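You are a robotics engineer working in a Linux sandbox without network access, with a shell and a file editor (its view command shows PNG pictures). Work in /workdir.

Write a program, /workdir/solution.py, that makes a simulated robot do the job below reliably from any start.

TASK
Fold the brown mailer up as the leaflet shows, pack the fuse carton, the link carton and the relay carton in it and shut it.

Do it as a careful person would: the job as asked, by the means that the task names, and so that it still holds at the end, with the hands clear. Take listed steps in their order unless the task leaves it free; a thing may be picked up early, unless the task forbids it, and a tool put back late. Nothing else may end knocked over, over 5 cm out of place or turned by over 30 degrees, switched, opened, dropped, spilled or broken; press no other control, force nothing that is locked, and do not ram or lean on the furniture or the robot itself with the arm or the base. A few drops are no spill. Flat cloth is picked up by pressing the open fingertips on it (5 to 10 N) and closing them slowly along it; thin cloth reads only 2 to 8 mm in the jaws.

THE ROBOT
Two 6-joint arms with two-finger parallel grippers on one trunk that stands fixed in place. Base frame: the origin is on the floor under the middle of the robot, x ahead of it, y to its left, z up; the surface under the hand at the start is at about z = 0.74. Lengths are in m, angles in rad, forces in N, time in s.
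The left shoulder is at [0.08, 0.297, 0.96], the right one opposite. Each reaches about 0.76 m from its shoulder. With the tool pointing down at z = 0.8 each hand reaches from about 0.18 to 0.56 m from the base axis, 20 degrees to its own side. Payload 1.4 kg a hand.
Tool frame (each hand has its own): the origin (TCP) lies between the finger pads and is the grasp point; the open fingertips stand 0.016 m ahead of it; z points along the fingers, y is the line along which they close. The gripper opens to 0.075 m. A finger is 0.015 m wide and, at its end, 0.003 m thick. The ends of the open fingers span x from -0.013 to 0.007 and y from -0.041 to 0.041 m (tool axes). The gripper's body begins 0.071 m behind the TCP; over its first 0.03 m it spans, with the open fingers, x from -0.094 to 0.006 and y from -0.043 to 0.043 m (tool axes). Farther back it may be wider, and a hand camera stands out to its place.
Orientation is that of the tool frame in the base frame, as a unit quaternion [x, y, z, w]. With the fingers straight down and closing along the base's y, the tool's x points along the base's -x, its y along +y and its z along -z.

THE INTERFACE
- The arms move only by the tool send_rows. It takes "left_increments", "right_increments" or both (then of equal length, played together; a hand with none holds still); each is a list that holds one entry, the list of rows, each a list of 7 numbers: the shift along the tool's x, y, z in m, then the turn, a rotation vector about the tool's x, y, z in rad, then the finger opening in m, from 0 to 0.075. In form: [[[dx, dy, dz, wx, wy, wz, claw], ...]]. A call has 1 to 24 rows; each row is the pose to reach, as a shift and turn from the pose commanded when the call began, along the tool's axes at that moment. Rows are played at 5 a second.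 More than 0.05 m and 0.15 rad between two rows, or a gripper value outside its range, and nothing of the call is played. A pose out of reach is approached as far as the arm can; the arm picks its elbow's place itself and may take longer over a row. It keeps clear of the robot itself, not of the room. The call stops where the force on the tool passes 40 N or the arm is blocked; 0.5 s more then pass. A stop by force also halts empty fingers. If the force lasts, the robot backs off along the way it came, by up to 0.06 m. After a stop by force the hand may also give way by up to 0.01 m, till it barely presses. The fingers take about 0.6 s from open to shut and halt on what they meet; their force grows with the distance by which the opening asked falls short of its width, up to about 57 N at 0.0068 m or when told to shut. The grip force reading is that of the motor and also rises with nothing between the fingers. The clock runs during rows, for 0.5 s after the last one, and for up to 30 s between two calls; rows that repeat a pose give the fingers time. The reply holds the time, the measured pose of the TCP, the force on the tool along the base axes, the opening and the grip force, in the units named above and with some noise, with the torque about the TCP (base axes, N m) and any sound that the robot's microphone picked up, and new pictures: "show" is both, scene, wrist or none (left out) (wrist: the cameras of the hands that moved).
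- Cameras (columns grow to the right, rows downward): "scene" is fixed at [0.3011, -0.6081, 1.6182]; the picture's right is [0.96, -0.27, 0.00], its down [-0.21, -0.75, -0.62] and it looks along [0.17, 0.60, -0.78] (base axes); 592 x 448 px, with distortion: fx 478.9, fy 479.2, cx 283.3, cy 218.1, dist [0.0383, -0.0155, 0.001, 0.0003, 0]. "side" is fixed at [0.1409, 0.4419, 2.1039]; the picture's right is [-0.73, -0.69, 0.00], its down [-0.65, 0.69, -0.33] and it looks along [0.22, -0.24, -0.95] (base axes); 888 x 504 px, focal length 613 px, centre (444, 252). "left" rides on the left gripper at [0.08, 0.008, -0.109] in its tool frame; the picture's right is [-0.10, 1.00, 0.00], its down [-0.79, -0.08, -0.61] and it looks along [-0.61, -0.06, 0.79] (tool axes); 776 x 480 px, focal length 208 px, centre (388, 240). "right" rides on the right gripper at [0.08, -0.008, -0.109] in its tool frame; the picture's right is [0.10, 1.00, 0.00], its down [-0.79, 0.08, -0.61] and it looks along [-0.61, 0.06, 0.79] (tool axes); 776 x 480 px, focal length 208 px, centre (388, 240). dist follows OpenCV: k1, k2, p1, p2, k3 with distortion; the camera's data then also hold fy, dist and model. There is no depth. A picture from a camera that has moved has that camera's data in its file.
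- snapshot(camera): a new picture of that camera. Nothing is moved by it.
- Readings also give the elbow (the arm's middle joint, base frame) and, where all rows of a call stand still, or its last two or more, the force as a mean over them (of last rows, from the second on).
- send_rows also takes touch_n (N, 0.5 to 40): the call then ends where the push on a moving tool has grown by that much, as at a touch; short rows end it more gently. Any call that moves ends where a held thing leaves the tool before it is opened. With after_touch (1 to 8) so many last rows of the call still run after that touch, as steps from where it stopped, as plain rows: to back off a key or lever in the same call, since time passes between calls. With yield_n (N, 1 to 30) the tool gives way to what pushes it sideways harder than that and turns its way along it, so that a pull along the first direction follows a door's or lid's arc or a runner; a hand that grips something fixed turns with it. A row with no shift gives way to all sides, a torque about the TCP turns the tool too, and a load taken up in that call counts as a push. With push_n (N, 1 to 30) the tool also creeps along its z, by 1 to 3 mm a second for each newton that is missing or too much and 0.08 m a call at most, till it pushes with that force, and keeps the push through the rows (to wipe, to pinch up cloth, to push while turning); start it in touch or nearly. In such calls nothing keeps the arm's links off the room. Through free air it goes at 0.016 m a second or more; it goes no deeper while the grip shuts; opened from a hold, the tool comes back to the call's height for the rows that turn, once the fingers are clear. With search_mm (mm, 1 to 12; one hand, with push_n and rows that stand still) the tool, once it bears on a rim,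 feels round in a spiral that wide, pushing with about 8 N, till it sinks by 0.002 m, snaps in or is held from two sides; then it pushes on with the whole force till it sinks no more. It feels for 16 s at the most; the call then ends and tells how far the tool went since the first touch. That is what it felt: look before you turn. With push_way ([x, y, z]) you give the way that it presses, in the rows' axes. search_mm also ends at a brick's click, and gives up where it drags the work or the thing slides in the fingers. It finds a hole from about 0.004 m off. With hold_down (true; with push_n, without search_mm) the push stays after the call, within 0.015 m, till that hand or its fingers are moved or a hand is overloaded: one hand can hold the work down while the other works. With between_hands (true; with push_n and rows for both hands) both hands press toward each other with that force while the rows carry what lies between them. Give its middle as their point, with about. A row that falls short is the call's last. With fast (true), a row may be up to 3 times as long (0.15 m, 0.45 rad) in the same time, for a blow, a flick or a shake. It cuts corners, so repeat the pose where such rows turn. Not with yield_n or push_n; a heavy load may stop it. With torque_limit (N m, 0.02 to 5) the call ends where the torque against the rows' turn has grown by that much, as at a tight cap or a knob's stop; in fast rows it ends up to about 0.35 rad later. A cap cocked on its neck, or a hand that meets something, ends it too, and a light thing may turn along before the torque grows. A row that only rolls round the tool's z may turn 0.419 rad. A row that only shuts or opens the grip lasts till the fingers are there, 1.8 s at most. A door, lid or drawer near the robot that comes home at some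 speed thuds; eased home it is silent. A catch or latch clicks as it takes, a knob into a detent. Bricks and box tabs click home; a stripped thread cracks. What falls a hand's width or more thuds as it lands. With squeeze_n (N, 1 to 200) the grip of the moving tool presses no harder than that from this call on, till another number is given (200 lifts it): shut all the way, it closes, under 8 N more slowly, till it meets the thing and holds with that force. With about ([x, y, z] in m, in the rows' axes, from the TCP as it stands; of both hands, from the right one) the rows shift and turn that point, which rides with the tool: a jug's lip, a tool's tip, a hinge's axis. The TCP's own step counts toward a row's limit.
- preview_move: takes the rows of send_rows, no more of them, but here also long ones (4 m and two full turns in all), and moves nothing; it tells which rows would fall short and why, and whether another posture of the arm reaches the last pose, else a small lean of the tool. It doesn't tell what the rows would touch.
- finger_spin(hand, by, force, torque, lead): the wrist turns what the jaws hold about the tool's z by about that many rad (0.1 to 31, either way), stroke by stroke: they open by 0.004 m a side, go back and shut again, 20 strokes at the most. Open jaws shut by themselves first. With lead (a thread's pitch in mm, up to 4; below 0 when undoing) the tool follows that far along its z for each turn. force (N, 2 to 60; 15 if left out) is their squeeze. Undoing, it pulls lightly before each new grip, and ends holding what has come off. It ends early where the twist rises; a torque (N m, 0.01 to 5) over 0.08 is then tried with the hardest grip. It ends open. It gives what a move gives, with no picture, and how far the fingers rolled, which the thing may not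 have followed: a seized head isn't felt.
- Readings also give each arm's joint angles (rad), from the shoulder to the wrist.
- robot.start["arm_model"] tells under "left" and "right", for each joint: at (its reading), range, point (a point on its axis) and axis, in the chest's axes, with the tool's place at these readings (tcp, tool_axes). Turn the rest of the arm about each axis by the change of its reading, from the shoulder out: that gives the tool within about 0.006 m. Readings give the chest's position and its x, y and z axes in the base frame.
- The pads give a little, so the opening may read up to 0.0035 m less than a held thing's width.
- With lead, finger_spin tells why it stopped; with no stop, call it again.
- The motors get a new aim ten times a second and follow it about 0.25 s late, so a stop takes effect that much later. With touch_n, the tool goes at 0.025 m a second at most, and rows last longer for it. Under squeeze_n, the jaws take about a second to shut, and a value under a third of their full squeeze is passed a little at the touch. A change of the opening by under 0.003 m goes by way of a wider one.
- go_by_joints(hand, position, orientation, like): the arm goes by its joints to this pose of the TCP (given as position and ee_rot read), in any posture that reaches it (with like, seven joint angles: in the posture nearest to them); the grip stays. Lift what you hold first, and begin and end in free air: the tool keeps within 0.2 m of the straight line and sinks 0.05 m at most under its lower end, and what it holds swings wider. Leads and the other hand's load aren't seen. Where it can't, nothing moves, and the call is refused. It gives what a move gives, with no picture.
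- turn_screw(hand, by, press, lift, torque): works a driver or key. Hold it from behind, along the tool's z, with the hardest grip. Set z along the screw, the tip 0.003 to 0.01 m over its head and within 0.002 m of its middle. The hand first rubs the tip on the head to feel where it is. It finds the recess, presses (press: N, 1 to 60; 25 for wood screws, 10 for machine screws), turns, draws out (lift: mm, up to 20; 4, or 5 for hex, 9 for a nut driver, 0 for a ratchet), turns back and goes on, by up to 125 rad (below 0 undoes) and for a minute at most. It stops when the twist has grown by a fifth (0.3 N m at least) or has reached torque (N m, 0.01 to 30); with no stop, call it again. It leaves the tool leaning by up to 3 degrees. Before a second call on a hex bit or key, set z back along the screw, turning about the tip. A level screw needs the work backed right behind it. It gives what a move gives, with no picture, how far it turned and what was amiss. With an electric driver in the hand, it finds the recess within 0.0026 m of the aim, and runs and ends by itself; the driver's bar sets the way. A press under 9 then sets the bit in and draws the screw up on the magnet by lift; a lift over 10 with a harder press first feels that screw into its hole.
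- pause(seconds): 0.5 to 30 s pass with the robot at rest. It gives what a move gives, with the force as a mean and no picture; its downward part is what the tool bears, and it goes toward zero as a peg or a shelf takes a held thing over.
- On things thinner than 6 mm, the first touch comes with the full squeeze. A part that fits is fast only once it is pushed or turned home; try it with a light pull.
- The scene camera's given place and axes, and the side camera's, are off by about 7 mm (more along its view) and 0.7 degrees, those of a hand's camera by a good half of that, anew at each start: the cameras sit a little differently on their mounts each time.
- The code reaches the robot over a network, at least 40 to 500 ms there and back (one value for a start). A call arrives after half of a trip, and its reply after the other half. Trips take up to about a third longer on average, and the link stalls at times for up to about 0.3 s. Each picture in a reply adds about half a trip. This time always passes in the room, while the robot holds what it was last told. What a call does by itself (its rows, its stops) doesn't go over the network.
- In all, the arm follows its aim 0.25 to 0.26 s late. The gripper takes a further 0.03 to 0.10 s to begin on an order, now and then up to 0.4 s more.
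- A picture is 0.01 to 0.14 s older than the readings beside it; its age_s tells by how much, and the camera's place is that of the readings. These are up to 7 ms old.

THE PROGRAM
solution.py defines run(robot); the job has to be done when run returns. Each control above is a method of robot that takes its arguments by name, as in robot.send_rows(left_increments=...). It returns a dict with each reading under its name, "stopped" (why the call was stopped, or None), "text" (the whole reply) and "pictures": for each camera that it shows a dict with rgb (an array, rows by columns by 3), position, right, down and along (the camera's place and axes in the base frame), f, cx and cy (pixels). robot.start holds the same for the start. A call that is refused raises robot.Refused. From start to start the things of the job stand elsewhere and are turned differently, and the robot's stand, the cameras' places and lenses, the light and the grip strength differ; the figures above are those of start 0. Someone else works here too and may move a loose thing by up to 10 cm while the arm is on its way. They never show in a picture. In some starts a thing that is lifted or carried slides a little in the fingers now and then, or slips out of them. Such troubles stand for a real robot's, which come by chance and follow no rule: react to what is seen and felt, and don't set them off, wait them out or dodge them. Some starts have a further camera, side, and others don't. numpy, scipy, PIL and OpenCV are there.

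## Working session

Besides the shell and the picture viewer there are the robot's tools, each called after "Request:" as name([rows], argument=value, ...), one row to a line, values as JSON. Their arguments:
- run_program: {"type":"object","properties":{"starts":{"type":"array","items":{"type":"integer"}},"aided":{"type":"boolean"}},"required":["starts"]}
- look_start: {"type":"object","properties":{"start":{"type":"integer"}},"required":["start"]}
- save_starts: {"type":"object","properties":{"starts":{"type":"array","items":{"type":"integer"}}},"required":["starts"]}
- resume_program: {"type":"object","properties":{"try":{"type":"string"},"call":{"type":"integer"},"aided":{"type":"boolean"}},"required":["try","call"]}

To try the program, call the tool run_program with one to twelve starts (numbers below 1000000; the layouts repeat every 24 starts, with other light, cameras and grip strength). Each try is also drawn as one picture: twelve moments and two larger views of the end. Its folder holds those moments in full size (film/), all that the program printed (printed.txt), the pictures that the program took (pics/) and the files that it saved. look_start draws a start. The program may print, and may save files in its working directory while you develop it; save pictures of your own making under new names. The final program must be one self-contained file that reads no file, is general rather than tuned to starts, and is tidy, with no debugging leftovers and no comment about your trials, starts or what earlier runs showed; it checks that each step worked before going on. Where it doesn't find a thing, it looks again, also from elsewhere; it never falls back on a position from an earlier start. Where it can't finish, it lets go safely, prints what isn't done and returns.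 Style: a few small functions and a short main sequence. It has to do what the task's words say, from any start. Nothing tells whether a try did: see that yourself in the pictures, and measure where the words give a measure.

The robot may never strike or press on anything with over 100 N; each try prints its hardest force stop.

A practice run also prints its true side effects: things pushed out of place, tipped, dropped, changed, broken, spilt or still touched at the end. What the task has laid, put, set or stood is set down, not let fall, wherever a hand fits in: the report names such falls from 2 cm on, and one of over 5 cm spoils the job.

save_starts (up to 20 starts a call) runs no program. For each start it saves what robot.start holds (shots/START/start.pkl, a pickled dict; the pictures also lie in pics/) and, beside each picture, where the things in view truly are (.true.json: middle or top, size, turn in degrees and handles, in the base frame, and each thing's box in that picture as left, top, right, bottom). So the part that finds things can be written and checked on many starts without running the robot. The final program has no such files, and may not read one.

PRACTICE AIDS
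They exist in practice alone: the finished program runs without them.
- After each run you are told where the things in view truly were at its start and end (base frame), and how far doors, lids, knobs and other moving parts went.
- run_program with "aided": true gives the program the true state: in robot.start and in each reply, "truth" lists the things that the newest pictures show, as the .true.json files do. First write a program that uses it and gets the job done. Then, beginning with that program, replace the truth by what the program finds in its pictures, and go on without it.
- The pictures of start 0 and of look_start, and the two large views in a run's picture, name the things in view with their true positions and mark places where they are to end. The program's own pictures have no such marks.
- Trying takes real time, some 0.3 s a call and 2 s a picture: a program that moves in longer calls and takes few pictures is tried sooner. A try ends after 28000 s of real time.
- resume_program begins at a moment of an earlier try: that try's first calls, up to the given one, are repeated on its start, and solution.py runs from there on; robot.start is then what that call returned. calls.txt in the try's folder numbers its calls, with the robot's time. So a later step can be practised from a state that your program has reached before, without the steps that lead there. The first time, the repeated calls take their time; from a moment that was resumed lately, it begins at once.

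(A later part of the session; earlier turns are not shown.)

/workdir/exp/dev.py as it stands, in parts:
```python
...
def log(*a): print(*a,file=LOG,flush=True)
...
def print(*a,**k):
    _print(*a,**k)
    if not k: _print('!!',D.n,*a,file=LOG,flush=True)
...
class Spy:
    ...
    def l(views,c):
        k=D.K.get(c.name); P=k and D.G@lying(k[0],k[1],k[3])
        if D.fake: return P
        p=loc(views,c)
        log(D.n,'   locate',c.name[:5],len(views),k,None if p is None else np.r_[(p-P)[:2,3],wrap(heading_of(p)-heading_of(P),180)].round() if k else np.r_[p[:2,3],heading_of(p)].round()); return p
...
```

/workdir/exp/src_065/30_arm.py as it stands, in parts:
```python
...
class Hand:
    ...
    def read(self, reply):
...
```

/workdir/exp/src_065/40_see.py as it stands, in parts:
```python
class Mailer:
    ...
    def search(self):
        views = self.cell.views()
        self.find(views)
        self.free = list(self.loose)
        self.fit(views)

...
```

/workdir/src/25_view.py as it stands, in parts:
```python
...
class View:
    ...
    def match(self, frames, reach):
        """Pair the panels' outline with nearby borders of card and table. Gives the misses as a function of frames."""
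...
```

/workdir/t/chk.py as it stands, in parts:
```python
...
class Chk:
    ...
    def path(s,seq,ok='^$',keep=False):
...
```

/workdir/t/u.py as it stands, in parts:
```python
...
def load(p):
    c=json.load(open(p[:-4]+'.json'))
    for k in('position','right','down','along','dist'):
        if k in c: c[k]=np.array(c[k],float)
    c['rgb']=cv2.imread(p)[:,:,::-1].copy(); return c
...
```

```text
truly, at the end (base frame, m): brown mailer middle [0.423, 0.007, 0.741], turned -90.0 degrees; fuse carton middle [0.528, 0.386, 0.754], turned 180.0 degrees; brown mailer inside top [0.427, 0.006, 0.743], turned -90.0 degrees; link carton middle [0.525, -0.381, 0.752], turned -180.0 degrees; relay carton middle [0.468, 0.468, 0.755], turned -180.0 degrees; brown mailer right inner wall middle [0.421, -0.198, 0.742], turned to -0.1 degrees (shut 90.0, open 0.0); brown mailer right wall top middle [0.421, -0.163, 0.742], turned to -0.1 degrees (shut 90.0, open 0.0); brown mailer left lid wing middle [0.485, 0.121, 0.863], turned to -0.2 degrees (shut 90.0, open 0.0); brown mailer right lid wing middle [0.483, -0.109, 0.863], turned to 0.1 degrees (shut 90.0, open 0.0); brown mailer left wall top middle [0.423, 0.107, 0.804], turned to 94.6 degrees (shut 90.0, open 0.0); brown mailer right front ear middle [0.388, -0.092, 0.772], turned to 93.1 degrees (shut 90.0, open 0.0); brown mailer right outer wall middle [0.421, -0.128, 0.742], turned to 0.1 degrees (shut 90.0, open 0.0); brown mailer left outer wall middle [0.423, 0.11, 0.773], turned to 89.6 degrees (shut 90.0, open 0.0); brown mailer left inner wall middle [0.423, 0.103, 0.773], turned to 84.7 degrees (shut 90.0, open 0.0); brown mailer left back ear middle [0.457, 0.106, 0.773], turned to 89.5 degrees (shut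 90.0, open 0.0); brown mailer right back ear middle [0.456, -0.096, 0.773], turned to 84.5 degrees (shut 90.0, open 0.0)
truly, parts that move: brown mailer left lid wing turns from 90 (shut) to 0 (open) degrees: 0 at the start, -0.2 to 0.1 on the way, -0.2 at the end; brown mailer tuck flap turns from 90 (shut) to 0 (open) degrees: -0 at the start, -30 to 55.1 on the way, 1.3 at the end; brown mailer left wall top turns from 90 (shut) to 0 (open) degrees: -0 at the start, -0.1 to 94.8 on the way, 94.6 at the end; brown mailer left inner wall turns from 90 (shut) to 0 (open) degrees: -0 at the start, -0.1 to 109.5 on the way, 84.7 at the end; brown mailer left outer wall turns from 90 (shut) to 0 (open) degrees: -0 at the start, -0.2 to 90.5 on the way, 89.6 at the end; brown mailer left back ear turns from 90 (shut) to 0 (open) degrees: 0 at the start, -2.3 to 146.8 on the way, 89.5 at the end; brown mailer lid turns from 90 (shut) to 0 (open) degrees: -0 at the start, -0.4 to 8.1 on the way, 1.1 at the end; brown mailer left front ear turns from 90 (shut) to 0 (open) degrees: -0 at the start, -6.7 to 153.8 on the way, 89.5 at the end
roll_side: the tabs have not clicked home
roll_side: the tabs have not clicked home
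roll_side: the tabs have not clicked home
roll_side: the tabs have not clicked home
Stopped, as roll_side keeps going wrong. Not done: folding the mailer up, packing the cartons, shutting the mailer.

start 18: the program ran to its end; ended at 1217 s after 590 calls; force stops 0; side effects: none; picture: runs/065_start18/film.png
truly, at the start (base frame, m): brown mailer middle [0.409, -0.043, 0.741], turned -93.0 degrees; fuse carton middle [0.433, 0.261, 0.754], turned -68.0 degrees; brown mailer inside top [0.413, -0.043, 0.743], turned -93.0 degrees; link carton middle [0.328, -0.363, 0.752], turned -79.0 degrees; relay carton middle [0.325, 0.262, 0.755], turned -172.0 degrees; brown mailer right front ear middle [0.313, -0.165, 0.741], turned to -0.0 degrees (shut 90.0, open 0.0); brown mailer front wall middle [0.319, -0.038, 0.741], turned to 0.0 degrees (shut 90.0, open 0.0); brown mailer right outer wall middle [0.402, -0.178, 0.741], turned to -0.0 degrees (shut 90.0, open 0.0); brown mailer right wall top middle [0.4, -0.213, 0.741], turned to 0.0 degrees (shut 90.0, open 0.0); brown mailer right inner wall middle [0.398, -0.247, 0.741], turned to 0.0 degrees (shut 90.0, open 0.0); brown mailer right back ear middle [0.491, -0.174, 0.741], turned to 0.0 degrees (shut 90.0, open 0.0); brown mailer back wall middle [0.499, -0.048, 0.741], turned to -0.0 degrees (shut 90.0, open 0.0); brown mailer left front ear middle [0.326, 0.087, 0.741], turned to -0.0 degrees (shut 90.0, open 0.0); brown mailer left outer wall middle [0.416, 0.092, 0.741], turned to -0.0 degrees (shut 90.0, open 0.0); brown mailer left wall top middle [0.418, 0.126, 0.741], turned to 0.0 degrees (shut 90.0, open 0.0); brown mailer left back ear middle [0.504, 0.078, 0.741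], turned to 0.0 degrees (shut 90.0, open 0.0)
truly, at the end (base frame, m): brown mailer middle [0.412, 0.007, 0.741], turned -87.0 degrees; fuse carton middle [0.409, 0.061, 0.757], turned 3.0 degrees; brown mailer inside top [0.416, 0.008, 0.743], turned -87.0 degrees; link carton middle [0.414, -0.04, 0.755], turned 3.0 degrees; relay carton middle [0.415, 0.012, 0.758], turned -177.0 degrees; brown mailer left wall top middle [0.408, 0.108, 0.805], turned to 83.5 degrees (shut 90.0, open 0.0); brown mailer left front ear middle [0.375, 0.106, 0.772], turned to 89.5 degrees (shut 90.0, open 0.0); brown mailer right wall top middle [0.417, -0.093, 0.805], turned to 81.1 degrees (shut 90.0, open 0.0); brown mailer left outer wall middle [0.408, 0.111, 0.773], turned to 89.6 degrees (shut 90.0, open 0.0); brown mailer right front ear middle [0.385, -0.094, 0.772], turned to 89.5 degrees (shut 90.0, open 0.0); brown mailer left inner wall middle [0.408, 0.104, 0.774], turned to 95.8 degrees (shut 90.0, open 0.0); brown mailer right outer wall middle [0.417, -0.096, 0.773], turned to 89.6 degrees (shut 90.0, open 0.0); brown mailer left lid wing middle [0.417, 0.097, 0.779], turned to 97.3 degrees (shut 90.0, open 0.0); brown mailer left back ear middle [0.444, 0.109, 0.774], turned to 89.5 degrees (shut 90.0, open 0.0); brown mailer right inner wall middle [0.417, -0.089, 0.775], turned to 98.2 degrees (shut 90.0, open 0.0); brown mailer right lid wing middle [0.425, -0.081, 0.779], turned to 97.1 degrees (shut 90.0, open 0.0)
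truly, parts that move: brown mailer right front ear turns from 90 (shut) to 0 (open) degrees: -0 at the start, -5.7 to 153 on the way, 89.5 at the end; brown mailer front wall turns from 90 (shut) to 0 (open) degrees: 0 at the start, 0 to 138.6 on the way, 90.1 at the end; brown mailer right outer wall turns from 90 (shut) to 0 (open) degrees: -0 at the start, -0 to 90.4 on the way, 89.6 at the end; brown mailer right wall top turns from 90 (shut) to 0 (open) degrees: 0 at the start, -0.1 to 92.7 on the way, 81.1 at the end; brown mailer right inner wall turns from 90 (shut) to 0 (open) degrees: 0 at the start, -0.1 to 106.9 on the way, 98.2 at the end; brown mailer right back ear turns from 90 (shut) to 0 (open) degrees: 0 at the start, -2.9 to 144.5 on the way, 90 at the end; brown mailer back wall turns from 90 (shut) to 0 (open) degrees: -0 at the start, -0.1 to 136.5 on the way, 83.7 at the end; brown mailer left front ear turns from 90 (shut) to 0 (open) degrees: -0 at the start, -5.7 to 152.9 on the way, 89.5 at the end
The mailer is folded, packed and shut.

start 19: the program ran to its end; ended at 1043 s after 557 calls; force stops 0; side effects: none; picture: runs/065_start19/film.png
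truly, at the start (base frame, m): brown mailer middle [0.429, 0.076, 0.741], turned -76.0 degrees; fuse carton middle [0.302, 0.408, 0.754], turned -177.0 degrees; brown mailer inside top [0.433, 0.076, 0.743], turned -76.0 degrees; link carton middle [0.359, -0.314, 0.752], turned -162.0 degrees; relay carton middle [0.505, 0.317, 0.755], turned 155.0 degrees; brown mailer front wall middle [0.341, 0.054, 0.741], turned to 0.0 degrees (shut 90.0, open 0.0); brown mailer right front ear middle [0.372, -0.068, 0.741], turned to -0.0 degrees (shut 90.0, open 0.0); brown mailer left front ear middle [0.312, 0.177, 0.741], turned to -0.0 degrees (shut 90.0, open 0.0); brown mailer left wall top middle [0.388, 0.24, 0.741], turned to 0.0 degrees (shut 90.0, open 0.0); brown mailer left inner wall middle [0.38, 0.274, 0.741], turned to 0.0 degrees (shut 90.0, open 0.0); brown mailer left outer wall middle [0.397, 0.207, 0.741], turned to -0.0 degrees (shut 90.0, open 0.0); brown mailer right outer wall middle [0.461, -0.056, 0.741], turned to -0.0 degrees (shut 90.0, open 0.0); brown mailer right wall top middle [0.469, -0.089, 0.741], turned to 0.0 degrees (shut 90.0, open 0.0); brown mailer left back ear middle [0.485, 0.219, 0.741], turned to 0.0 degrees (shut 90.0, open 0.0); brown mailer right inner wall middle [0.478, -0.123, 0.741], turned to 0.0 degrees (shut 90.0, open 0.0); brown mailer back wall middle [0.517, 0.097, 0.741], turned to -0.0 degrees (shut 90.0, open 0.0)
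truly, at the end (base frame, m): brown mailer middle [0.422, 0.009, 0.741], turned -83.0 degrees; fuse carton middle [0.417, 0.058, 0.757], turned -174.0 degrees; link carton middle [0.434, -0.039, 0.755], turned -173.0 degrees; relay carton middle [0.424, 0.013, 0.758], turned -173.0 degrees; brown mailer left wall top middle [0.41, 0.109, 0.805], turned to 80.2 degrees (shut 90.0, open 0.0); brown mailer left front ear middle [0.378, 0.105, 0.772], turned to 89.5 degrees (shut 90.0, open 0.0); brown mailer left outer wall middle [0.41, 0.112, 0.773], turned to 89.6 degrees (shut 90.0, open 0.0); brown mailer left inner wall middle [0.411, 0.105, 0.775], turned to 99.0 degrees (shut 90.0, open 0.0); brown mailer right wall top middle [0.435, -0.09, 0.805], turned to 84.9 degrees (shut 90.0, open 0.0); brown mailer right front ear middle [0.402, -0.094, 0.772], turned to 89.5 degrees (shut 90.0, open 0.0); brown mailer left lid wing middle [0.419, 0.099, 0.779], turned to 97.3 degrees (shut 90.0, open 0.0); brown mailer left back ear middle [0.446, 0.113, 0.774], turned to 89.5 degrees (shut 90.0, open 0.0); brown mailer right outer wall middle [0.435, -0.093, 0.773], turned to 89.6 degrees (shut 90.0, open 0.0); brown mailer right inner wall middle [0.434, -0.086, 0.774], turned to 94.5 degrees (shut 90.0, open 0.0); brown mailer right lid wing middle [0.441, -0.078, 0.779], turned to 96.7 degrees (shut 90.0, open 0.0); brown mailer right back ear middle [0.47, -0.086, 0.774], turned to 89.5 degrees (shut 90.0, open 0.0)
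truly, parts that move: brown mailer front wall turns from 90 (shut) to 0 (open) degrees: 0 at the start, 0 to 137.8 on the way, 90.4 at the end; brown mailer right front ear turns from 90 (shut) to 0 (open) degrees: -0 at the start, -4.5 to 152.5 on the way, 89.5 at the end; brown mailer left front ear turns from 90 (shut) to 0 (open) degrees: -0 at the start, -4.5 to 153 on the way, 89.5 at the end; brown mailer left wall top turns from 90 (shut) to 0 (open) degrees: 0 at the start, 0 to 91.3 on the way, 80.2 at the end; brown mailer left inner wall turns from 90 (shut) to 0 (open) degrees: 0 at the start, 0 to 108.5 on the way, 99 at the end; brown mailer left outer wall turns from 90 (shut) to 0 (open) degrees: -0 at the start, -0 to 90.4 on the way, 89.6 at the end; brown mailer right outer wall turns from 90 (shut) to 0 (open) degrees: -0 at the start, -0 to 90.4 on the way, 89.6 at the end; brown mailer right wall top turns from 90 (shut) to 0 (open) degrees: 0 at the start, -0.2 to 97.8 on the way, 84.9 at the end
The mailer is folded, packed and shut.

start 20: the program ran to its end; ended at 1393 s after 761 calls; force stops 0; side effects: none; picture: runs/065_start20/film.png
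truly, at the start (base frame, m): brown mailer middle [0.455, -0.161, 0.741], turned -51.0 degrees; fuse carton middle [0.423, 0.071, 0.754], turned -82.0 degrees; brown mailer inside top [0.458, -0.158, 0.743], turned -51.0 degrees; link carton middle [0.355, -0.493, 0.752], turned 85.0 degrees; relay carton middle [0.409, 0.203, 0.755], turned -111.0 degrees; brown mailer left inner wall middle [0.328, -0.001, 0.741], turned to 0.0 degrees (shut 90.0, open 0.0); brown mailer left wall top middle [0.349, -0.028, 0.741], turned to 0.0 degrees (shut 90.0, open 0.0); brown mailer front wall middle [0.384, -0.217, 0.741], turned to 0.0 degrees (shut 90.0, open 0.0); brown mailer left outer wall middle [0.371, -0.055, 0.741], turned to -0.0 degrees (shut 90.0, open 0.0); brown mailer left front ear middle [0.306, -0.118, 0.741], turned to -0.0 degrees (shut 90.0, open 0.0); brown mailer left back ear middle [0.446, -0.007, 0.741], turned to 0.0 degrees (shut 90.0, open 0.0); brown mailer right front ear middle [0.464, -0.315, 0.741], turned to -0.0 degrees (shut 90.0, open 0.0); brown mailer left lid wing middle [0.524, 0.042, 0.741], turned to 0.0 degrees (shut 90.0, open 0.0); brown mailer right outer wall middle [0.539, -0.267, 0.741], turned to -0.0 degrees (shut 90.0, open 0.0); brown mailer right wall top middle [0.561, -0.294, 0.741], turned to 0.0 degrees (shut 90.0, open 0.0); brown mailer back wall middle [0.526, -0.104, 0.741], turned to -0.0 degrees (shut 90.0, open 0.0)
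truly, at the end (base frame, m): brown mailer middle [0.425, 0.001, 0.741], turned -88.0 degrees; fuse carton middle [0.425, 0.051, 0.757], turned 1.0 degrees; brown mailer inside top [0.429, 0.001, 0.743], turned -88.0 degrees; link carton middle [0.426, -0.049, 0.755], turned 1.0 degrees; brown mailer left wall top middle [0.421, 0.101, 0.805], turned to 80.7 degrees (shut 90.0, open 0.0); brown mailer right wall top middle [0.429, -0.099, 0.805], turned to 82.6 degrees (shut 90.0, open 0.0); brown mailer left front ear middle [0.389, 0.1, 0.772], turned to 89.5 degrees (shut 90.0, open 0.0); brown mailer right front ear middle [0.396, -0.101, 0.772], turned to 89.5 degrees (shut 90.0, open 0.0); brown mailer left outer wall middle [0.421, 0.104, 0.773], turned to 89.6 degrees (shut 90.0, open 0.0); brown mailer right outer wall middle [0.429, -0.103, 0.773], turned to 89.6 degrees (shut 90.0, open 0.0); brown mailer left inner wall middle [0.422, 0.097, 0.775], turned to 98.6 degrees (shut 90.0, open 0.0); brown mailer right inner wall middle [0.429, -0.096, 0.774], turned to 96.7 degrees (shut 90.0, open 0.0); brown mailer left lid wing middle [0.425, 0.09, 0.779], turned to 97.3 degrees (shut 90.0, open 0.0); brown mailer right lid wing middle [0.432, -0.088, 0.779], turned to 96.7 degrees (shut 90.0, open 0.0); brown mailer left back ear middle [0.455, 0.102, 0.772], turned to 89.5 degrees (shut 90.0, open 0.0); brown mailer right back ear middle [0.462, -0.098, 0.772], turned to 89.5 degrees (shut 90.0, open 0.0)
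truly, parts that move: brown mailer left inner wall turns from 90 (shut) to 0 (open) degrees: 0 at the start, -0.1 to 107.8 on the way, 98.6 at the end; brown mailer left wall top turns from 90 (shut) to 0 (open) degrees: 0 at the start, -0.1 to 87.9 on the way, 80.7 at the end; brown mailer front wall turns from 90 (shut) to 0 (open) degrees: 0 at the start, 0 to 137.8 on the way, 90.1 at the end; brown mailer left outer wall turns from 90 (shut) to 0 (open) degrees: -0 at the start, -0 to 90.4 on the way, 89.6 at the end; brown mailer left front ear turns from 90 (shut) to 0 (open) degrees: -0 at the start, -4.5 to 152.4 on the way, 89.5 at the end; brown mailer left back ear turns from 90 (shut) to 0 (open) degrees: 0 at the start, -2.6 to 147.8 on the way, 89.5 at the end; brown mailer right front ear turns from 90 (shut) to 0 (open) degrees: -0 at the start, -4.5 to 152.2 on the way, 89.5 at the end; brown mailer left lid wing turns from 90 (shut) to 0 (open) degrees: 0 at the start, -0.1 to 163.8 on the way, 97.3 at the end
line_up: the blank does not follow the fingers
line_up: the blank does not follow the fingers
fold_wing: the wing has sprung back
The mailer is folded, packed and shut.

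start 21: the program ran to its end; ended at 1241 s after 575 calls; force stops 1, the hardest at 40 N; side effects: none; picture: runs/065_start21/film.png
truly, at the start (base frame, m): brown mailer middle [0.485, -0.091, 0.741], turned -122.0 degrees; fuse carton middle [0.35, 0.235, 0.754], turned -156.0 degrees; brown mailer inside top [0.489, -0.093, 0.743], turned -122.0 degrees; link carton middle [0.509, -0.382, 0.752], turned 3.0 degrees; relay carton middle [0.456, 0.3, 0.755], turned -86.0 degrees; brown mailer right front ear middle [0.343, -0.151, 0.741], turned to -0.0 degrees (shut 90.0, open 0.0); brown mailer right outer wall middle [0.415, -0.206, 0.741], turned to -0.0 degrees (shut 90.0, open 0.0); brown mailer front wall middle [0.409, -0.043, 0.741], turned to 0.0 degrees (shut 90.0, open 0.0); brown mailer right wall top middle [0.396, -0.235, 0.741], turned to 0.0 degrees (shut 90.0, open 0.0); brown mailer right inner wall middle [0.378, -0.264, 0.741], turned to 0.0 degrees (shut 90.0, open 0.0); brown mailer right back ear middle [0.495, -0.245, 0.741], turned to 0.0 degrees (shut 90.0, open 0.0); brown mailer left front ear middle [0.476, 0.064, 0.741], turned to -0.0 degrees (shut 90.0, open 0.0); brown mailer back wall middle [0.563, -0.138, 0.741], turned to -0.0 degrees (shut 90.0, open 0.0); brown mailer left outer wall middle [0.556, 0.024, 0.741], turned to -0.0 degrees (shut 90.0, open 0.0); brown mailer right lid wing middle [0.578, -0.283, 0.741], turned to 0.0 degrees (shut 90.0, open 0.0); brown mailer left wall top middle [0.575, 0.054, 0.741], turned to 0.0 degrees (shut 90.0, open 0.0)
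truly, at the end (base frame, m): brown mailer middle [0.425, 0.011, 0.741], turned -87.0 degrees; fuse carton middle [0.424, 0.063, 0.757], turned -177.0 degrees; brown mailer inside top [0.429, 0.012, 0.743], turned -87.0 degrees; link carton middle [0.431, -0.035, 0.755], turned 3.0 degrees; relay carton middle [0.426, 0.016, 0.758], turned 3.0 degrees; brown mailer left wall top middle [0.42, 0.112, 0.805], turned to 83.3 degrees (shut 90.0, open 0.0); brown mailer left front ear middle [0.387, 0.11, 0.772], turned to 89.5 degrees (shut 90.0, open 0.0); brown mailer left outer wall middle [0.42, 0.115, 0.773], turned to 89.6 degrees (shut 90.0, open 0.0); brown mailer right wall top middle [0.43, -0.089, 0.805], turned to 80.4 degrees (shut 90.0, open 0.0); brown mailer left inner wall middle [0.42, 0.108, 0.774], turned to 96.0 degrees (shut 90.0, open 0.0); brown mailer left lid wing middle [0.422, 0.1, 0.779], turned to 97.6 degrees (shut 90.0, open 0.0); brown mailer right front ear middle [0.397, -0.09, 0.772], turned to 89.5 degrees (shut 90.0, open 0.0); brown mailer left back ear middle [0.452, 0.113, 0.772], turned to 89.5 degrees (shut 90.0, open 0.0); brown mailer right outer wall middle [0.43, -0.092, 0.773], turned to 89.6 degrees (shut 90.0, open 0.0); brown mailer right inner wall middle [0.429, -0.085, 0.775], turned to 98.8 degrees (shut 90.0, open 0.0); brown mailer right lid wing middle [0.431, -0.078, 0.779], turned to 96.6 degrees (shut 90.0, open 0.0)
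truly, parts that move: brown mailer right front ear turns from 90 (shut) to 0 (open) degrees: -0 at the start, -3.9 to 154.9 on the way, 89.5 at the end; brown mailer right outer wall turns from 90 (shut) to 0 (open) degrees: -0 at the start, -0.1 to 90.5 on the way, 89.6 at the end; brown mailer front wall turns from 90 (shut) to 0 (open) degrees: 0 at the start, 0 to 137.4 on the way, 90 at the end; brown mailer right wall top turns from 90 (shut) to 0 (open) degrees: 0 at the start, -0.2 to 88.3 on the way, 80.4 at the end; brown mailer right inner wall turns from 90 (shut) to 0 (open) degrees: 0 at the start, -0.2 to 110.1 on the way, 98.8 at the end; brown mailer right back ear turns from 90 (shut) to 0 (open) degrees: 0 at the start, -3 to 144.6 on the way, 89.5 at the end; brown mailer left front ear turns from 90 (shut) to 0 (open) degrees: -0 at the start, -3.9 to 156.5 on the way, 89.5 at the end; brown mailer back wall turns from 90 (shut) to 0 (open) degrees: -0 at the start, -0.1 to 136.5 on the way, 83.7 at the end
The mailer is folded, packed and shut.
```

```bash
cd /workdir; cat > t/end.py <<'EOF'
import sys,re,glob
for f in sorted(glob.glob(f'/workdir/runs/{sys.argv[1]}_start*/log.txt'),key=lambda f:int(re.search(r'start(\d+)',f)[1])):
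    L=open(f).read().splitlines(); e=[l for l in L if l.startswith('END')]
    if not e: print(f,'no end'); continue
    a=dict(re.findall(r'(\w+)=(-?\d+)',e[0]))
    print(re.search(r'start(\d+)',f)[1],e[0][:28],' '.join(f'{k}={a.get(k)}' for k in 'front back lid tuck wingL wingR rimL rimR'.split()),'BAD',sum('BAD' in l for l in L),'!!',sum(l.startswith('!!') for l in L)-1)
EOF
python3 t/end.py 065; grep -h "BAD" runs/065_start*/log.txt | cut -c1-100 | head -40
```

```text
12 END 659 1284s real 2311s (42 front=89 back=91 lid=90 tuck=90 wingL=98 wingR=96 rimL=82 rimR=81 BAD 2 !! 3
13 END 556 1060s real 1916s (42 front=90 back=84 lid=94 tuck=85 wingL=91 wingR=95 rimL=81 rimR=86 BAD 1 !! 0
14 END 631 1227s real 2076s (42 front=89 back=91 lid=91 tuck=89 wingL=98 wingR=97 rimL=84 rimR=82 BAD 0 !! 1
15 END 686 1298s real 2295s (41 front=90 back=86 lid=94 tuck=85 wingL=96 wingR=94 rimL=82 rimR=81 BAD 2 !! 4
16 END 562 1329s real 2162s (42 front=91 back=91 lid=93 tuck=87 wingL=97 wingR=96 rimL=82 rimR=82 BAD 0 !! 0
17 END 499 1154s real 1914s (42 front=89 back=88 lid=1 tuck=1 wingL=-0 wingR=0 rimL=95 rimR=-0 BAD 2 !! 4
18 END 590 1215s real 2016s (41 front=90 back=84 lid=98 tuck=81 wingL=97 wingR=97 rimL=84 rimR=81 BAD 0 !! 0
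19 END 557 1043s real 1855s (42 front=90 back=84 lid=97 tuck=82 wingL=97 wingR=97 rimL=80 rimR=85 BAD 0 !! 0
20 END 761 1392s real 2369s (42 front=90 back=84 lid=94 tuck=86 wingL=97 wingR=97 rimL=81 rimR=83 BAD 1 !! 3
21 END 575 1238s real 2086s (42 front=90 back=84 lid=92 tuck=88 wingL=98 wingR=97 rimL=83 rimR=80 BAD 0 !! 0
525    look 466 0.51 [ 1. -1.  1.] lid+5 wingR+54 BAD 
581    look 373 0.53 [ 0. -0. -1.] lid-5 wingL+85 BAD 
512    look 385 0.38 [ 2. -0.  0.] lid-6 wingL-98 BAD 
514    look 439 0.57 [ 0. -1.  0.] lid+4 wingR+72 BAD 
570    look 472 0.71 [-1.  1. -0.] lid+4 wingL+86 BAD 
350    look 285 0.47 [21.  2. -0.]  BAD 
457    look 293 0.38 [21.  1.  0.]  BAD 
660    look 429 0.67 [-0. -2.  1.] lid+5 wingR+79 BAD 
```

View /workdir/runs/065_start13/film.png

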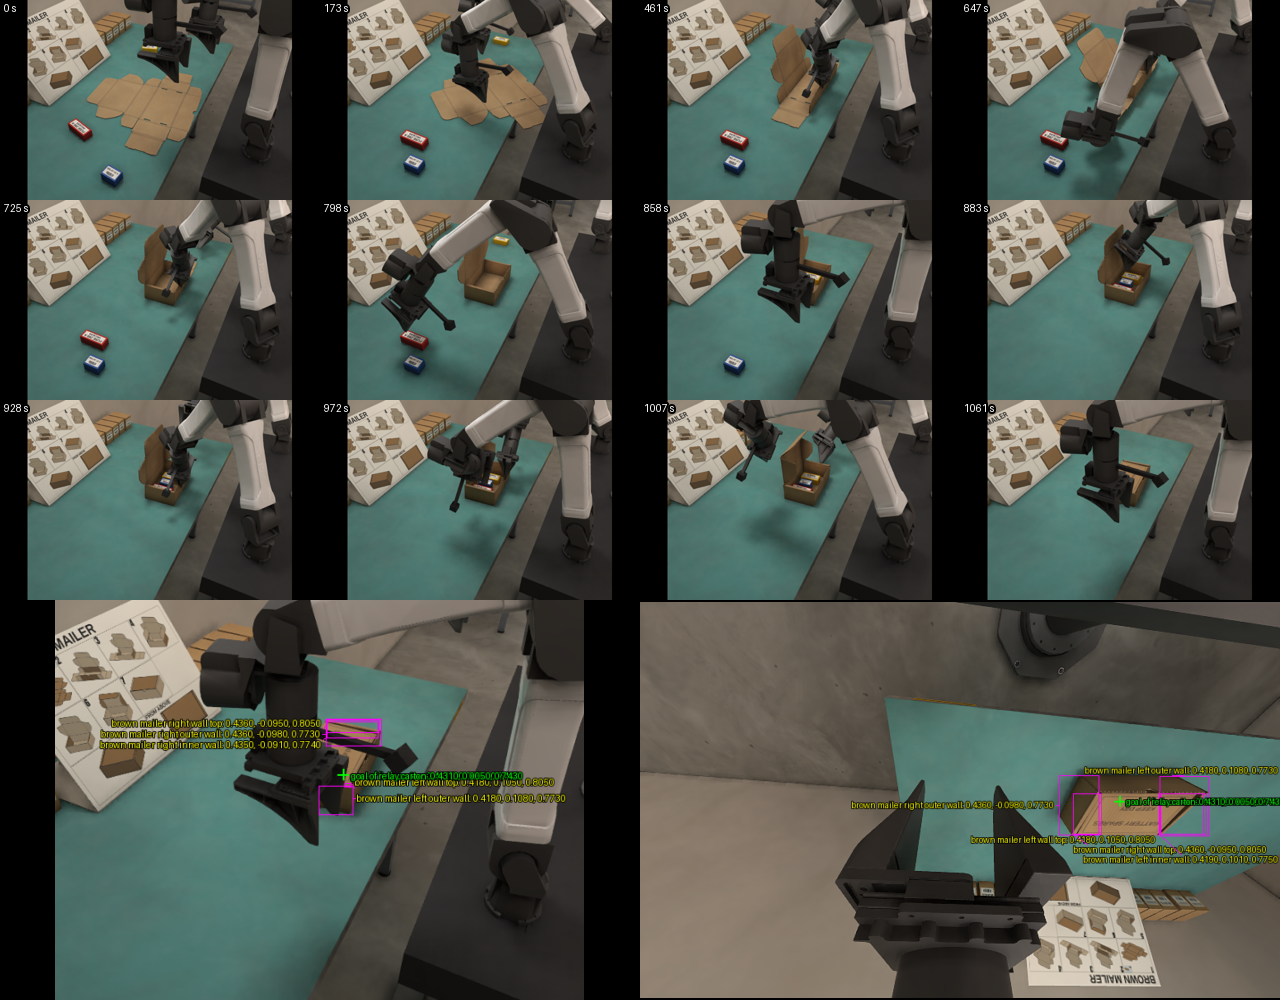

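```bash
cd /workdir && awk '/== roll_side/{f=1} f' runs/065_start17/log.txt | cut -c1-150 | head -48
```

```text
277 == roll_side -1 668s
281    look 412 0.49 [ 1.  2. -0.] tuck+10  
283 677s lifted r e[2 -3 0] F[-2 2 -2] g2.5 (419, 5, -90, 13) frontEL=92 front=77 outerR=2
286 683s down r e[2 -3 -1] F[3 0 20] g2.5 (422, 3, -90, 0) rimL=4 innerL=3 outerL=7 front=91 outerR=1
287 689s under l e[-1 0 0] F[-1 0 0] g0.2  rimL=6 innerL=6 outerL=84
290    look 338 0.35 [ 2.  1. -0.] tuck+10 outerL+5  
291 694s 135 l e[0 1 4] F[-1 0 4] g73.9 (422, 4, -90, 0) rimL=25 innerL=14 outerL=90 backEL=93
293 698s prebent l e[4 2 8] F[1 -1 5] g63.3  rimL=52 innerL=12 backEL=98
294 701s left r e[-1 0 -1] F[0 1 -2] g26.7  front=83
299    look 392 0.44 [ 2.  1. -0.]   
302 718s upright r e[0 0 -2] F[0 0 4] g2.2 (422, 3, -90, 0) tuck=4 rimL=54 innerL=11 backEL=90 lid=2 back=88
303 721s astride 190 l e[-2 2 2] F[-4 -2 2] g54.0 (423, 3, -90, 0) rimL=84 innerL=12
304 724s steep l e[-1 5 3] F[-3 -1 3] g24.8 (423, 2, -90, 0) rimL=92 innerL=70 outerL=89 frontEL=89 front=84
  # 305 {'stopped in row 12 (left hand)': 'the held thing left the tool; the commanded pose is now the measured one'} stopped in row 12 (left hand): t
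306 730s home l e[-1 0 0] F[-2 -1 -1] g8.8  rimL=76 innerL=104 outerL=90 lid=3 front=83
307 732s slid l e[-1 -1 0] F[-1 -1 4] g8.8  rimL=78 innerL=102
308 733s eased l e[-2 -1 0] F[1 1 0] g13.8  innerL=101
310 739s pressed l e[-3 0 -7] F[3 -1 16] g43.5  rimL=80 innerL=99
  # 311 {'stopped in row 7 (left hand)': 'the held thing left the tool; the commanded pose is now the measured one'} stopped in row 7 (left hand): the
312 744s steep l e[-2 0 0] F[-2 -1 1] g25.9 (423, 3, -90, 0) rimL=82 innerL=97
  # 313 {'stopped in row 12 (left hand)': 'the held thing left the tool; the commanded pose is now the measured one'} stopped in row 12 (left hand): t
314 749s home l e[-1 0 1] F[-2 -3 4] g9.2  innerL=98
315 751s slid l e[-1 0 5] F[-2 -2 10] g9.2  
316 752s eased l e[-2 0 1] F[1 1 0] g13.4  rimL=81
318 758s pressed l e[-3 0 -6] F[-1 -3 15] g43.4  
  # 319 {'stopped in row 7 (left hand)': 'the held thing left the tool; the commanded pose is now the measured one'} stopped in row 7 (left hand): the
320 764s steep l e[-1 0 0] F[-1 -2 1] g27.0  rimL=84 innerL=96
  # 321 {'stopped in row 12 (left hand)': 'the held thing left the tool; the commanded pose is now the measured one'} stopped in row 12 (left hand): t
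  # 322 {'stopped in row 4 (left hand)': 'the held thing left the tool; the commanded pose is now the measured one'} stopped in row 4 (left hand): the
323 771s home l e[0 0 1] F[-3 -3 3] g9.0  rimL=82 innerL=98
  # 324 {'stopped in row 4 (left hand)': 'the held thing left the tool; the commanded pose is now the measured one'} stopped in row 4 (left hand): the
325 775s slid l e[-1 -1 2] F[0 -1 3] g9.0 (422, 3, -90, 0) 
326 776s eased l e[-1 0 2] F[1 0 0] g13.2  rimL=81
328 781s pressed l e[-4 3 -7] F[1 1 13] g43.0  
  # 329 {'stopped in row 7 (left hand)': 'the held thing left the tool; the commanded pose is now the measured one'} stopped in row 7 (left hand): the
332 794s left r e[0 0 -2] F[-2 6 1] g39.7 (423, 4, -90, 0) tuck=1 rimL=84 innerL=96 lid=1
!! 333 roll_side: the tabs have not clicked home
339    look 573 0.36 [0. 0. 0.]   
343    look 330 0.5 [-0. -0. -0.]   
346 815s hold front r e[2 -1 -3] F[2 -2 9] g2.4 (422, 4, -90, 0) front=89
350    look 285 0.47 [21.  2. -0.]  BAD 
352 827s left r e[0 0 -1] F[-2 2 0] g26.5 (422, 5, -90, 0) 
357    look 505 0.51 [ 2.  1. -0.]   
360 844s upright r e[2 0 -3] F[4 -7 2] g2.0 (423, 4, -90, 0) tuck=3 lid=2
361 847s astride 190 l e[-2 0 -2] F[0 2 -1] g53.8  
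362 850s steep l e[0 0 1] F[-2 -2 0] g26.6 (424, 3, -90, 0) 
363 853s home l e[0 0 3] F[-2 -2 9] g9.1  innerL=97
364 855s slid l e[0 1 7] F[-1 -6 19] g9.1  
```

```bash
cd /workdir && for s in 12 15; do awk '/== fold_wing/{f=1} f' runs/065_start$s/log.txt | cut -c1-130 | grep -v END; done
```

```text
504 == fold_wing 1 976s
508    look 422 0.58 [1. 0. 0.]   
511 987s hold front l e[-1 -2 0] F[-1 -1 10] g2.8 (436, 6, -88, 0) 
515    look 608 0.44 [-0. -2. -0.]   
520 1011s over r e[10 8 0] F[9 1 2] g16.1 (439, 12, -86, 0) lid=8 wingR=16 tuck=-10
525    look 466 0.51 [ 1. -1.  1.] lid+5 wingR+54 BAD 
!! 525 fold_wing: the wing has sprung back
537    look 753 0.57 [ 1.  0. -0.] lid+9  
541    look 390 0.62 [2. 0. 1.] lid+5  
544 1050s hold front l e[-2 -1 -1] F[0 -2 10] g2.7 (431, 6, -89, 0) back=91 lid=-1 wingR=9 tuck=-7
548    look 616 0.69 [-0. -2.  0.] lid+5  
553 1074s over r e[2 0 -1] F[2 2 -2] g16.1 (431, 7, -89, 0) lid=-2 wingR=163 tuck=-2
558    look 476 0.49 [ 2. -1.  0.] lid+3  
558 == fold_wing -1 1081s
559 1084s left l e[0 -1 0] F[1 2 -2] g25.7  back=89 wingR=97
564    look 279 0.66 [-3.  1. -1.] lid+4  
567 1096s hold front r e[1 -2 -1] F[4 -4 8] g2.7  
571    look 543 0.41 [ 3. -3. -1.] lid+3  
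576 1120s over l e[-8 11 -2] F[-10  4  2] g15.3 (436, -3, -93, 0) wingL=20 lid=9 tuck=-10
  # 577 {'the right forearm leant on something, up to 5 N': ''} 
581    look 373 0.53 [ 0. -0. -1.] lid-5 wingL+85 BAD 
!! 581 fold_wing: the wing has sprung back
593    look 732 0.68 [ 1. -1.  0.] lid+9  
597    look 268 0.93 [-4.  1. -1.] lid+5  
600 1159s hold front r e[2 -2 0] F[3 -4 9] g2.8 (425, 5, -88, 0) back=91 wingL=10 lid=-1 tuck=-7
604    look 550 0.43 [ 4. -2. -1.] lid+4  
609 1183s over l e[-2 0 -1] F[-1 1 -2] g16.1 (426, 4, -88, 0) back=90 wingL=164 tuck=-3
614    look 418 0.5 [-0. -1. -1.] lid+4 wingL-3  
614 == fold_tuck -1 1190s
618    look 499 0.68 [ 2. -2.  0.] lid+5  
621 1200s upright l e[0 -2 -2] F[-2 -1 3] g2.0  wingL=98 lid=1 tuck=3
622 1204s tuck bent l e[1 -1 1] F[-4 -4 4] g2.0  back=83 lid=-22 tuck=104
624 1208s left l e[1 0 1] F[2 2 0] g39.9  lid=7 tuck=52
624 == shut -1 1208s
625 1211s left r e[1 0 -1] F[1 -3 -1] g25.8  lid=1
630    look 593 0.49 [-0. -1. -1.] lid-4  
634 1224s holds r e[3 -1 -4] F[2 0 12] g10.4  outerR=90
638    look 492 0.37 [ 2. -2. -1.] lid-4  
640 1237s lead (47, 12, -5) l e[3 9 3] F[2 4 1] g0.0 (425, 4, -88, 0) back=91 lid=40
641 1239s lead (48, 14, -5) l e[3 2 1] F[1 3 1] g52.5 (422, 6, -87, 0) lid=42 tuck=60
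642 1240s lead (50, 26, 19) l e[2 -5 0] F[2 1 2] g50.6  lid=48 tuck=87
643 1242s lead (53, 36, 28) l e[1 -10 -4] F[0 -2 4] g45.6  lid=55 tuck=106
644 1245s lead (71, 37, 44) l e[1 -3 -2] F[2 -1 0] g42.5 (423, 6, -87, 0) lid=69 tuck=116
  # 645 {'stopped in row 5 (left hand)': 'the held thing left the tool; the commanded pose is now the measured one'} stopped in ro
646 1248s lead (82, 36, 20) l e[0 -1 1] F[-4 -3 3] g37.8 (426, 7, -87, 0) lid=78 tuck=100
647 1249s lead (87, 34, 0) l e[1 2 2] F[-2 -3 3] g37.7  lid=82 tuck=97
648 1251s lead (90, 34, -3) l e[0 1 -3] F[0 -1 2] g37.7  lid=89 tuck=91
650 1251s pressed l e[0 1 -3] F[0 -1 2] g37.7  
658    look 811 0.41 [ 1. -0. -1.] tuck-5  
659 1284s shut l e[0 1 1] F[0 2 0] g59.7 (426, 8, -87, 0) 
!! 659 The mailer is folded, packed and shut.
493 == fold_wing 1 929s
497    look 467 0.91 [-0.  2.  1.]   
500 940s hold front l e[0 -3 -2] F[-1 -1 14] g2.7 (426, -1, -91, 0) 
504    look 639 0.36 [-2. -1.  1.]   
509 962s over r e[11 9 -6] F[8 4 -1] g15.7 (430, 5, -88, 0) wingR=23 lid=7 tuck=-5
  # 510 {'the left forearm leant on something, up to 4 N': ''} 
514    look 439 0.57 [ 0. -1.  0.] lid+4 wingR+72 BAD 
!! 514 fold_wing: the wing has sprung back
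526    look 907 0.62 [-0. -1.  0.] lid+9  
530    look 432 1.04 [1. 2. 1.] lid+5  
533 1000s hold front l e[-1 -1 0] F[-1 -1 11] g2.6 (422, -3, -93, 0) front=89 back=91 lid=-0
537    look 642 0.57 [-1. -1.  2.] lid+4  
542 1023s over r e[4 -1 -4] F[1 -2 -1] g15.6 (422, -3, -92, 0) rimL=81 wingR=163 tuck=-4
547    look 504 0.65 [-0. -0.  0.]   
547 == fold_wing -1 1030s
548 1033s left l e[1 0 0] F[1 -3 0] g25.5  back=89 wingR=95 lid=-1
553    look 437 0.79 [-0.  1.  0.]   
556 1045s hold front r e[3 -3 -5] F[2 -4 13] g2.5 (420, -3, -92, 0) 
560    look 603 0.64 [-1. -1. -1.]   
565 1068s over l e[-9 10 -2] F[-10  3  3] g15.7 (424, -10, -96, 0) front=90 wingL=18 lid=8 tuck=-9
  # 566 {'the right forearm leant on something, up to 4 N': ''} 
570    look 472 0.71 [-1.  1. -0.] lid+4 wingL+86 BAD 
!! 570 fold_wing: the wing has sprung back
582    look 908 0.64 [-1.  1.  0.] lid+9  
586    look 433 0.92 [-0.  2.  1.] lid+4  
589 1105s hold front r e[3 -3 -4] F[0 -1 7] g2.5 (414, -1, -89, 0) back=91 wingL=9 lid=-1 tuck=-6
593    look 612 0.64 [-1. -1. -1.] lid+4  
598 1128s over l e[-2 -2 -2] F[-1 1 -1] g16.2 (414, -2, -89, 0) innerL=98 wingL=162 lid=-2 tuck=-3
603    look 489 0.86 [ 0.  0. -0.] lid+6  
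603 == fold_tuck -1 1136s
607    look 582 0.62 [-1. -0.  1.] lid+6  
610 1144s upright l e[-2 -1 -2] F[0 0 4] g2.1  back=90 wingL=96 lid=-0 tuck=4
611 1148s tuck bent l e[1 -2 1] F[-1 -2 4] g2.1  back=83 lid=-21 tuck=104
613 1152s left l e[1 -1 0] F[1 1 0] g40.0  lid=7 tuck=52
613 == shut -1 1152s
614 1155s left r e[1 -2 -4] F[-2 2 -2] g26.3  lid=1
619    look 602 0.43 [-2. -0.  0.] lid-5  
623 1168s holds r e[3 -2 -4] F[3 0 14] g10.0  outerR=90
627    look 534 0.5 [ 0. -0.  0.] lid-5  
629 1180s lead (47, 12, -5) l e[2 9 2] F[3 6 0] g0.1  back=91 lid=40
630 1182s lead (48, 14, -5) l e[1 -1 1] F[0 4 1] g51.7 (405, 2, -84, 0) lid=43 tuck=59
631 1184s lead (50, 26, 19) l e[3 -6 -1] F[0 -2 4] g50.4  lid=47 tuck=94
632 1186s lead (53, 36, 28) l e[2 -5 -3] F[0 -1 3] g41.6  lid=50 tuck=123
633 1187s lead (71, 37, 44) l e[3 -2 0] F[1 -1 4] g41.7  lid=66 tuck=127
  # 634 {'stopped in row 5 (left hand)': 'the held thing left the tool; the commanded pose is now the measured one'} stopped in ro
635 1190s lead (82, 36, 20) l e[4 11 8] F[-3 -5 8] g36.1 (409, 3, -85, 0) innerR=100 tuck=138
636 1192s lead (87, 34, 0) l e[3 17 13] F[-5 -7 25] g42.1  back=84 lid=71 tuck=125
637 1194s lead (90, 34, -3) l e[0 15 12] F[-7 -10 33] g42.8  tuck=122
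639 1194s pressed l e[0 15 12] F[-7 -10 33] g42.8  
647    look 1121 0.44 [-1.  0.  0.] back+4  
648 1227s shut l e[0 -1 -1] F[-1 0 -1] g59.8 (410, 3, -85, 0) lid=43 tuck=75
!! 648 shut: the lid has come up again
654    look 1122 0.44 [-1.  0.  0.]   
658    look 523 0.37 [-2.  0.  0.]   
662 1241s holds r e[2 -4 -5] F[6 0 16] g10.0 (411, 5, -85, 0) rimR=81 innerR=98 back=86
666    look 530 0.35 [-1. -0.  0.]   
668 1253s lead (47, 12, -5) l e[1 2 0] F[0 2 2] g0.0 (411, 6, -85, 0) lid=51
669 1255s lead (48, 14, -5) l e[0 1 -1] F[2 3 0] g52.3  
670 1256s lead (50, 26, 19) l e[-2 -2 -3] F[2 3 0] g50.6  lid=56 tuck=82
671 1258s lead (53, 36, 28) l e[-2 -4 -4] F[-1 -3 3] g40.1  lid=61 tuck=107
672 1260s lead (71, 37, 44) l e[-1 -1 -1] F[-1 -1 3] g41.8  lid=74 tuck=110
673 1263s lead (82, 36, 20) l e[0 1 -1] F[-1 -3 2] g38.2  lid=84 tuck=94
674 1264s lead (87, 34, 0) l e[0 2 -1] F[-1 -3 3] g38.2  lid=89 tuck=90
675 1266s lead (90, 34, -3) l e[-3 -2 -6] F[-3 -3 4] g38.2  lid=96 tuck=84
677 1266s pressed l e[-3 -2 -6] F[-3 -3 4] g38.2  
685    look 1031 0.48 [-0. -1.  0.] lid-5 tuck+5  
686 1298s shut l e[0 -2 2] F[0 -1 0] g60.0  lid=94 tuck=85
!! 686 The mailer is folded, packed and shut.
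```

```bash
cd /workdir && cat > t/slim.py <<'EOF'
import pickle,glob,os,sys
def slim(run):
    f=f'/workdir/runs/{run}/slim.pkl'
    if not os.path.exists(f):
        R=pickle.load(open(f'/workdir/runs/{run}/rec.pkl','rb'))
        for r in R: r['pics']=list(r['pics'])
        pickle.dump(R,open(f,'wb'))
    return pickle.load(open(f,'rb'))
def runs(no): return sorted([os.path.basename(d) for d in glob.glob(f'/workdir/runs/{no}_start*')],key=lambda d:int(d.split('start')[1]))
EOF
cat > t/clk.py <<'EOF'
import sys,re; sys.path.insert(0,'/workdir/t')
from slim import *
for run in runs(sys.argv[1]):
    R=slim(run); L=open(f'/workdir/runs/{run}/log.txt').read().splitlines()
    tags={int(m[1]):m[2] for l in L if (m:=re.match(r'(\d+) \d+s (\w+)',l))}
    out=[]
    for r in R:
        s=[l for l in r['r']['text'].splitlines() if re.search('click|thud|sound|heard|crack',l)]
        if s: out.append(f"{r['n']}{r['call'][:2]} {tags.get(r['n'],'')} {s[0][-22:]} "+'/'.join(f"{r['A'].get((k,d),0):.0f}" for d in(-1,1) for k in('rim','inner')))
    print(run[4:],' | '.join(out))
EOF
python3 t/clk.py 065; for s in 12 13 14 15 16 18 19 20 21; do echo -n "$s: "; grep -E "s (prebent|upright|astride 190|steep|home|slid|pressed) " runs/065_start$s/log.txt | head -18 | sed -E 's/^[0-9]+ [0-9]+s (...)[a-z 0-9]* [lr] e.*g[0-9.]+ (\(.*\))?/\1/; s/ (outer|back|front|lid|tuck|wing)[A-Z]*=-?[0-9]+//g; s/rim[LR]=/r/; s/inner[LR]=/i/; s/ +/ /g' | tr '\n' ','; echo; done
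```

```text
start12 337se  heard: click, click 0/-0/81/99 | 373se  heard: click, click 81/99/80/99
start13 334se slid heard: click, click 80/100/0/-0 | 371se  heard: click, click 80/99/82/99
start14 370se  heard: click, click 0/0/82/97 | 411se  heard: click, click 80/100/80/99
start15 330se  heard: click, click -0/-0/81/98 | 374se slid heard: click, click 80/100/79/100
start16 335se  heard: click, click 0/-0/81/98 | 377se home heard: click, click 80/100/81/98
start17 
start18 368se slid heard: click, click 0/0/80/100 | 406se slid heard: click, click 81/100/80/99
start19 337se  heard: click, click 80/99/0/0 | 373se slid heard: click, click 80/99/81/100
start20 494se steep heard: click, click 82/97/-0/-0 | 536se  heard: click, click 81/98/81/98
start21 344se  heard: click, click -0/-0/80/99 | 387se  heard: click, click 81/99/80/99
12: pre r50 i12,upr r53 i10,ast r81 i11,ste r90 i70,hom r75 i105,sli r77 i104,pre r81 i99,pre r50 i11,ast r83,ste r99 i60,hom r70 i110,sli r82 i99,pre ,upr,pre ,
13: pre r52 i12,upr r54 i10,ast r84 i12,ste r93 i63,hom r79 i101,sli r80 i100,pre ,pre r51 i11,ast r85,ste r98 i59,hom r82 i99,sli ,pre r86 i94,upr,pre ,
14: pre i12 r53,upr i10 r56,ast i14 r82,ste i69 r91,hom i109 r71,sli i107 r73,pre i99 r80,ste i97 r82,hom i100,sli ,pre ,pre r50 i11,ast r87 i9,ste r98 i62,hom r81 i99,sli ,pre r83 i96,upr,
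15: pre r51 i12,upr r54 i10,ast r81 i17,ste r91 i70,hom r75 i105,sli r76,pre r80 i100,ste r81 i98,hom r80 i101,sli ,pre ,pre r49 i12,ast r84 i9,ste r98 i63,hom r80 i100,sli ,pre ,upr,
16: pre i12 r50,upr i10 r52,ast i12 r81,ste i65 r92,hom i109 r72,sli i100 r79,pre i98 r81,pre r52 i11,ast r87,ste r99 i60,hom r93 i70,sli r90 i74,pre r66 i65,ste r85 i77,hom r80 i100,sli ,pre ,upr,
18: pre r51 i12,upr r53 i11,ast r84,ste r93 i67,hom r73 i107,sli r80 i100,pre ,pre r51 i12,ast r85 i9,ste r99 i60,hom r70 i110,sli r81 i100,pre r83 i96,upr,pre ,
19: pre r50 i12,upr r52 i11,ast r80 i13,ste r91 i66,hom r72 i108,sli r76 i105,pre r80 i99,pre r49 i11,ast r85 i10,ste r98 i60,hom r79 i101,sli r81 i100,pre r84 i96,upr,pre ,
20: pre i13 r55,upr i10 r59,ast i14 r82,ste i73 r88,hom i107 r74,sli i104 r76,pre ,ste i97 r82,hom i98,sli ,pre ,pre r53 i11,ast r87,ste r99 i61,hom r70 i110,sli ,pre r81 i98,upr,
21: pre r52 i12,upr r55 i10,ast r80 i18,ste r88 i72,hom r70 i110,sli r76 i105,pre r80 i99,pre r48 i11,ast r84 i10,ste r99 i60,hom r94 i68,sli r93 i70,pre r66 i64,ste r82 i79,hom i99,sli ,pre ,upr,
```

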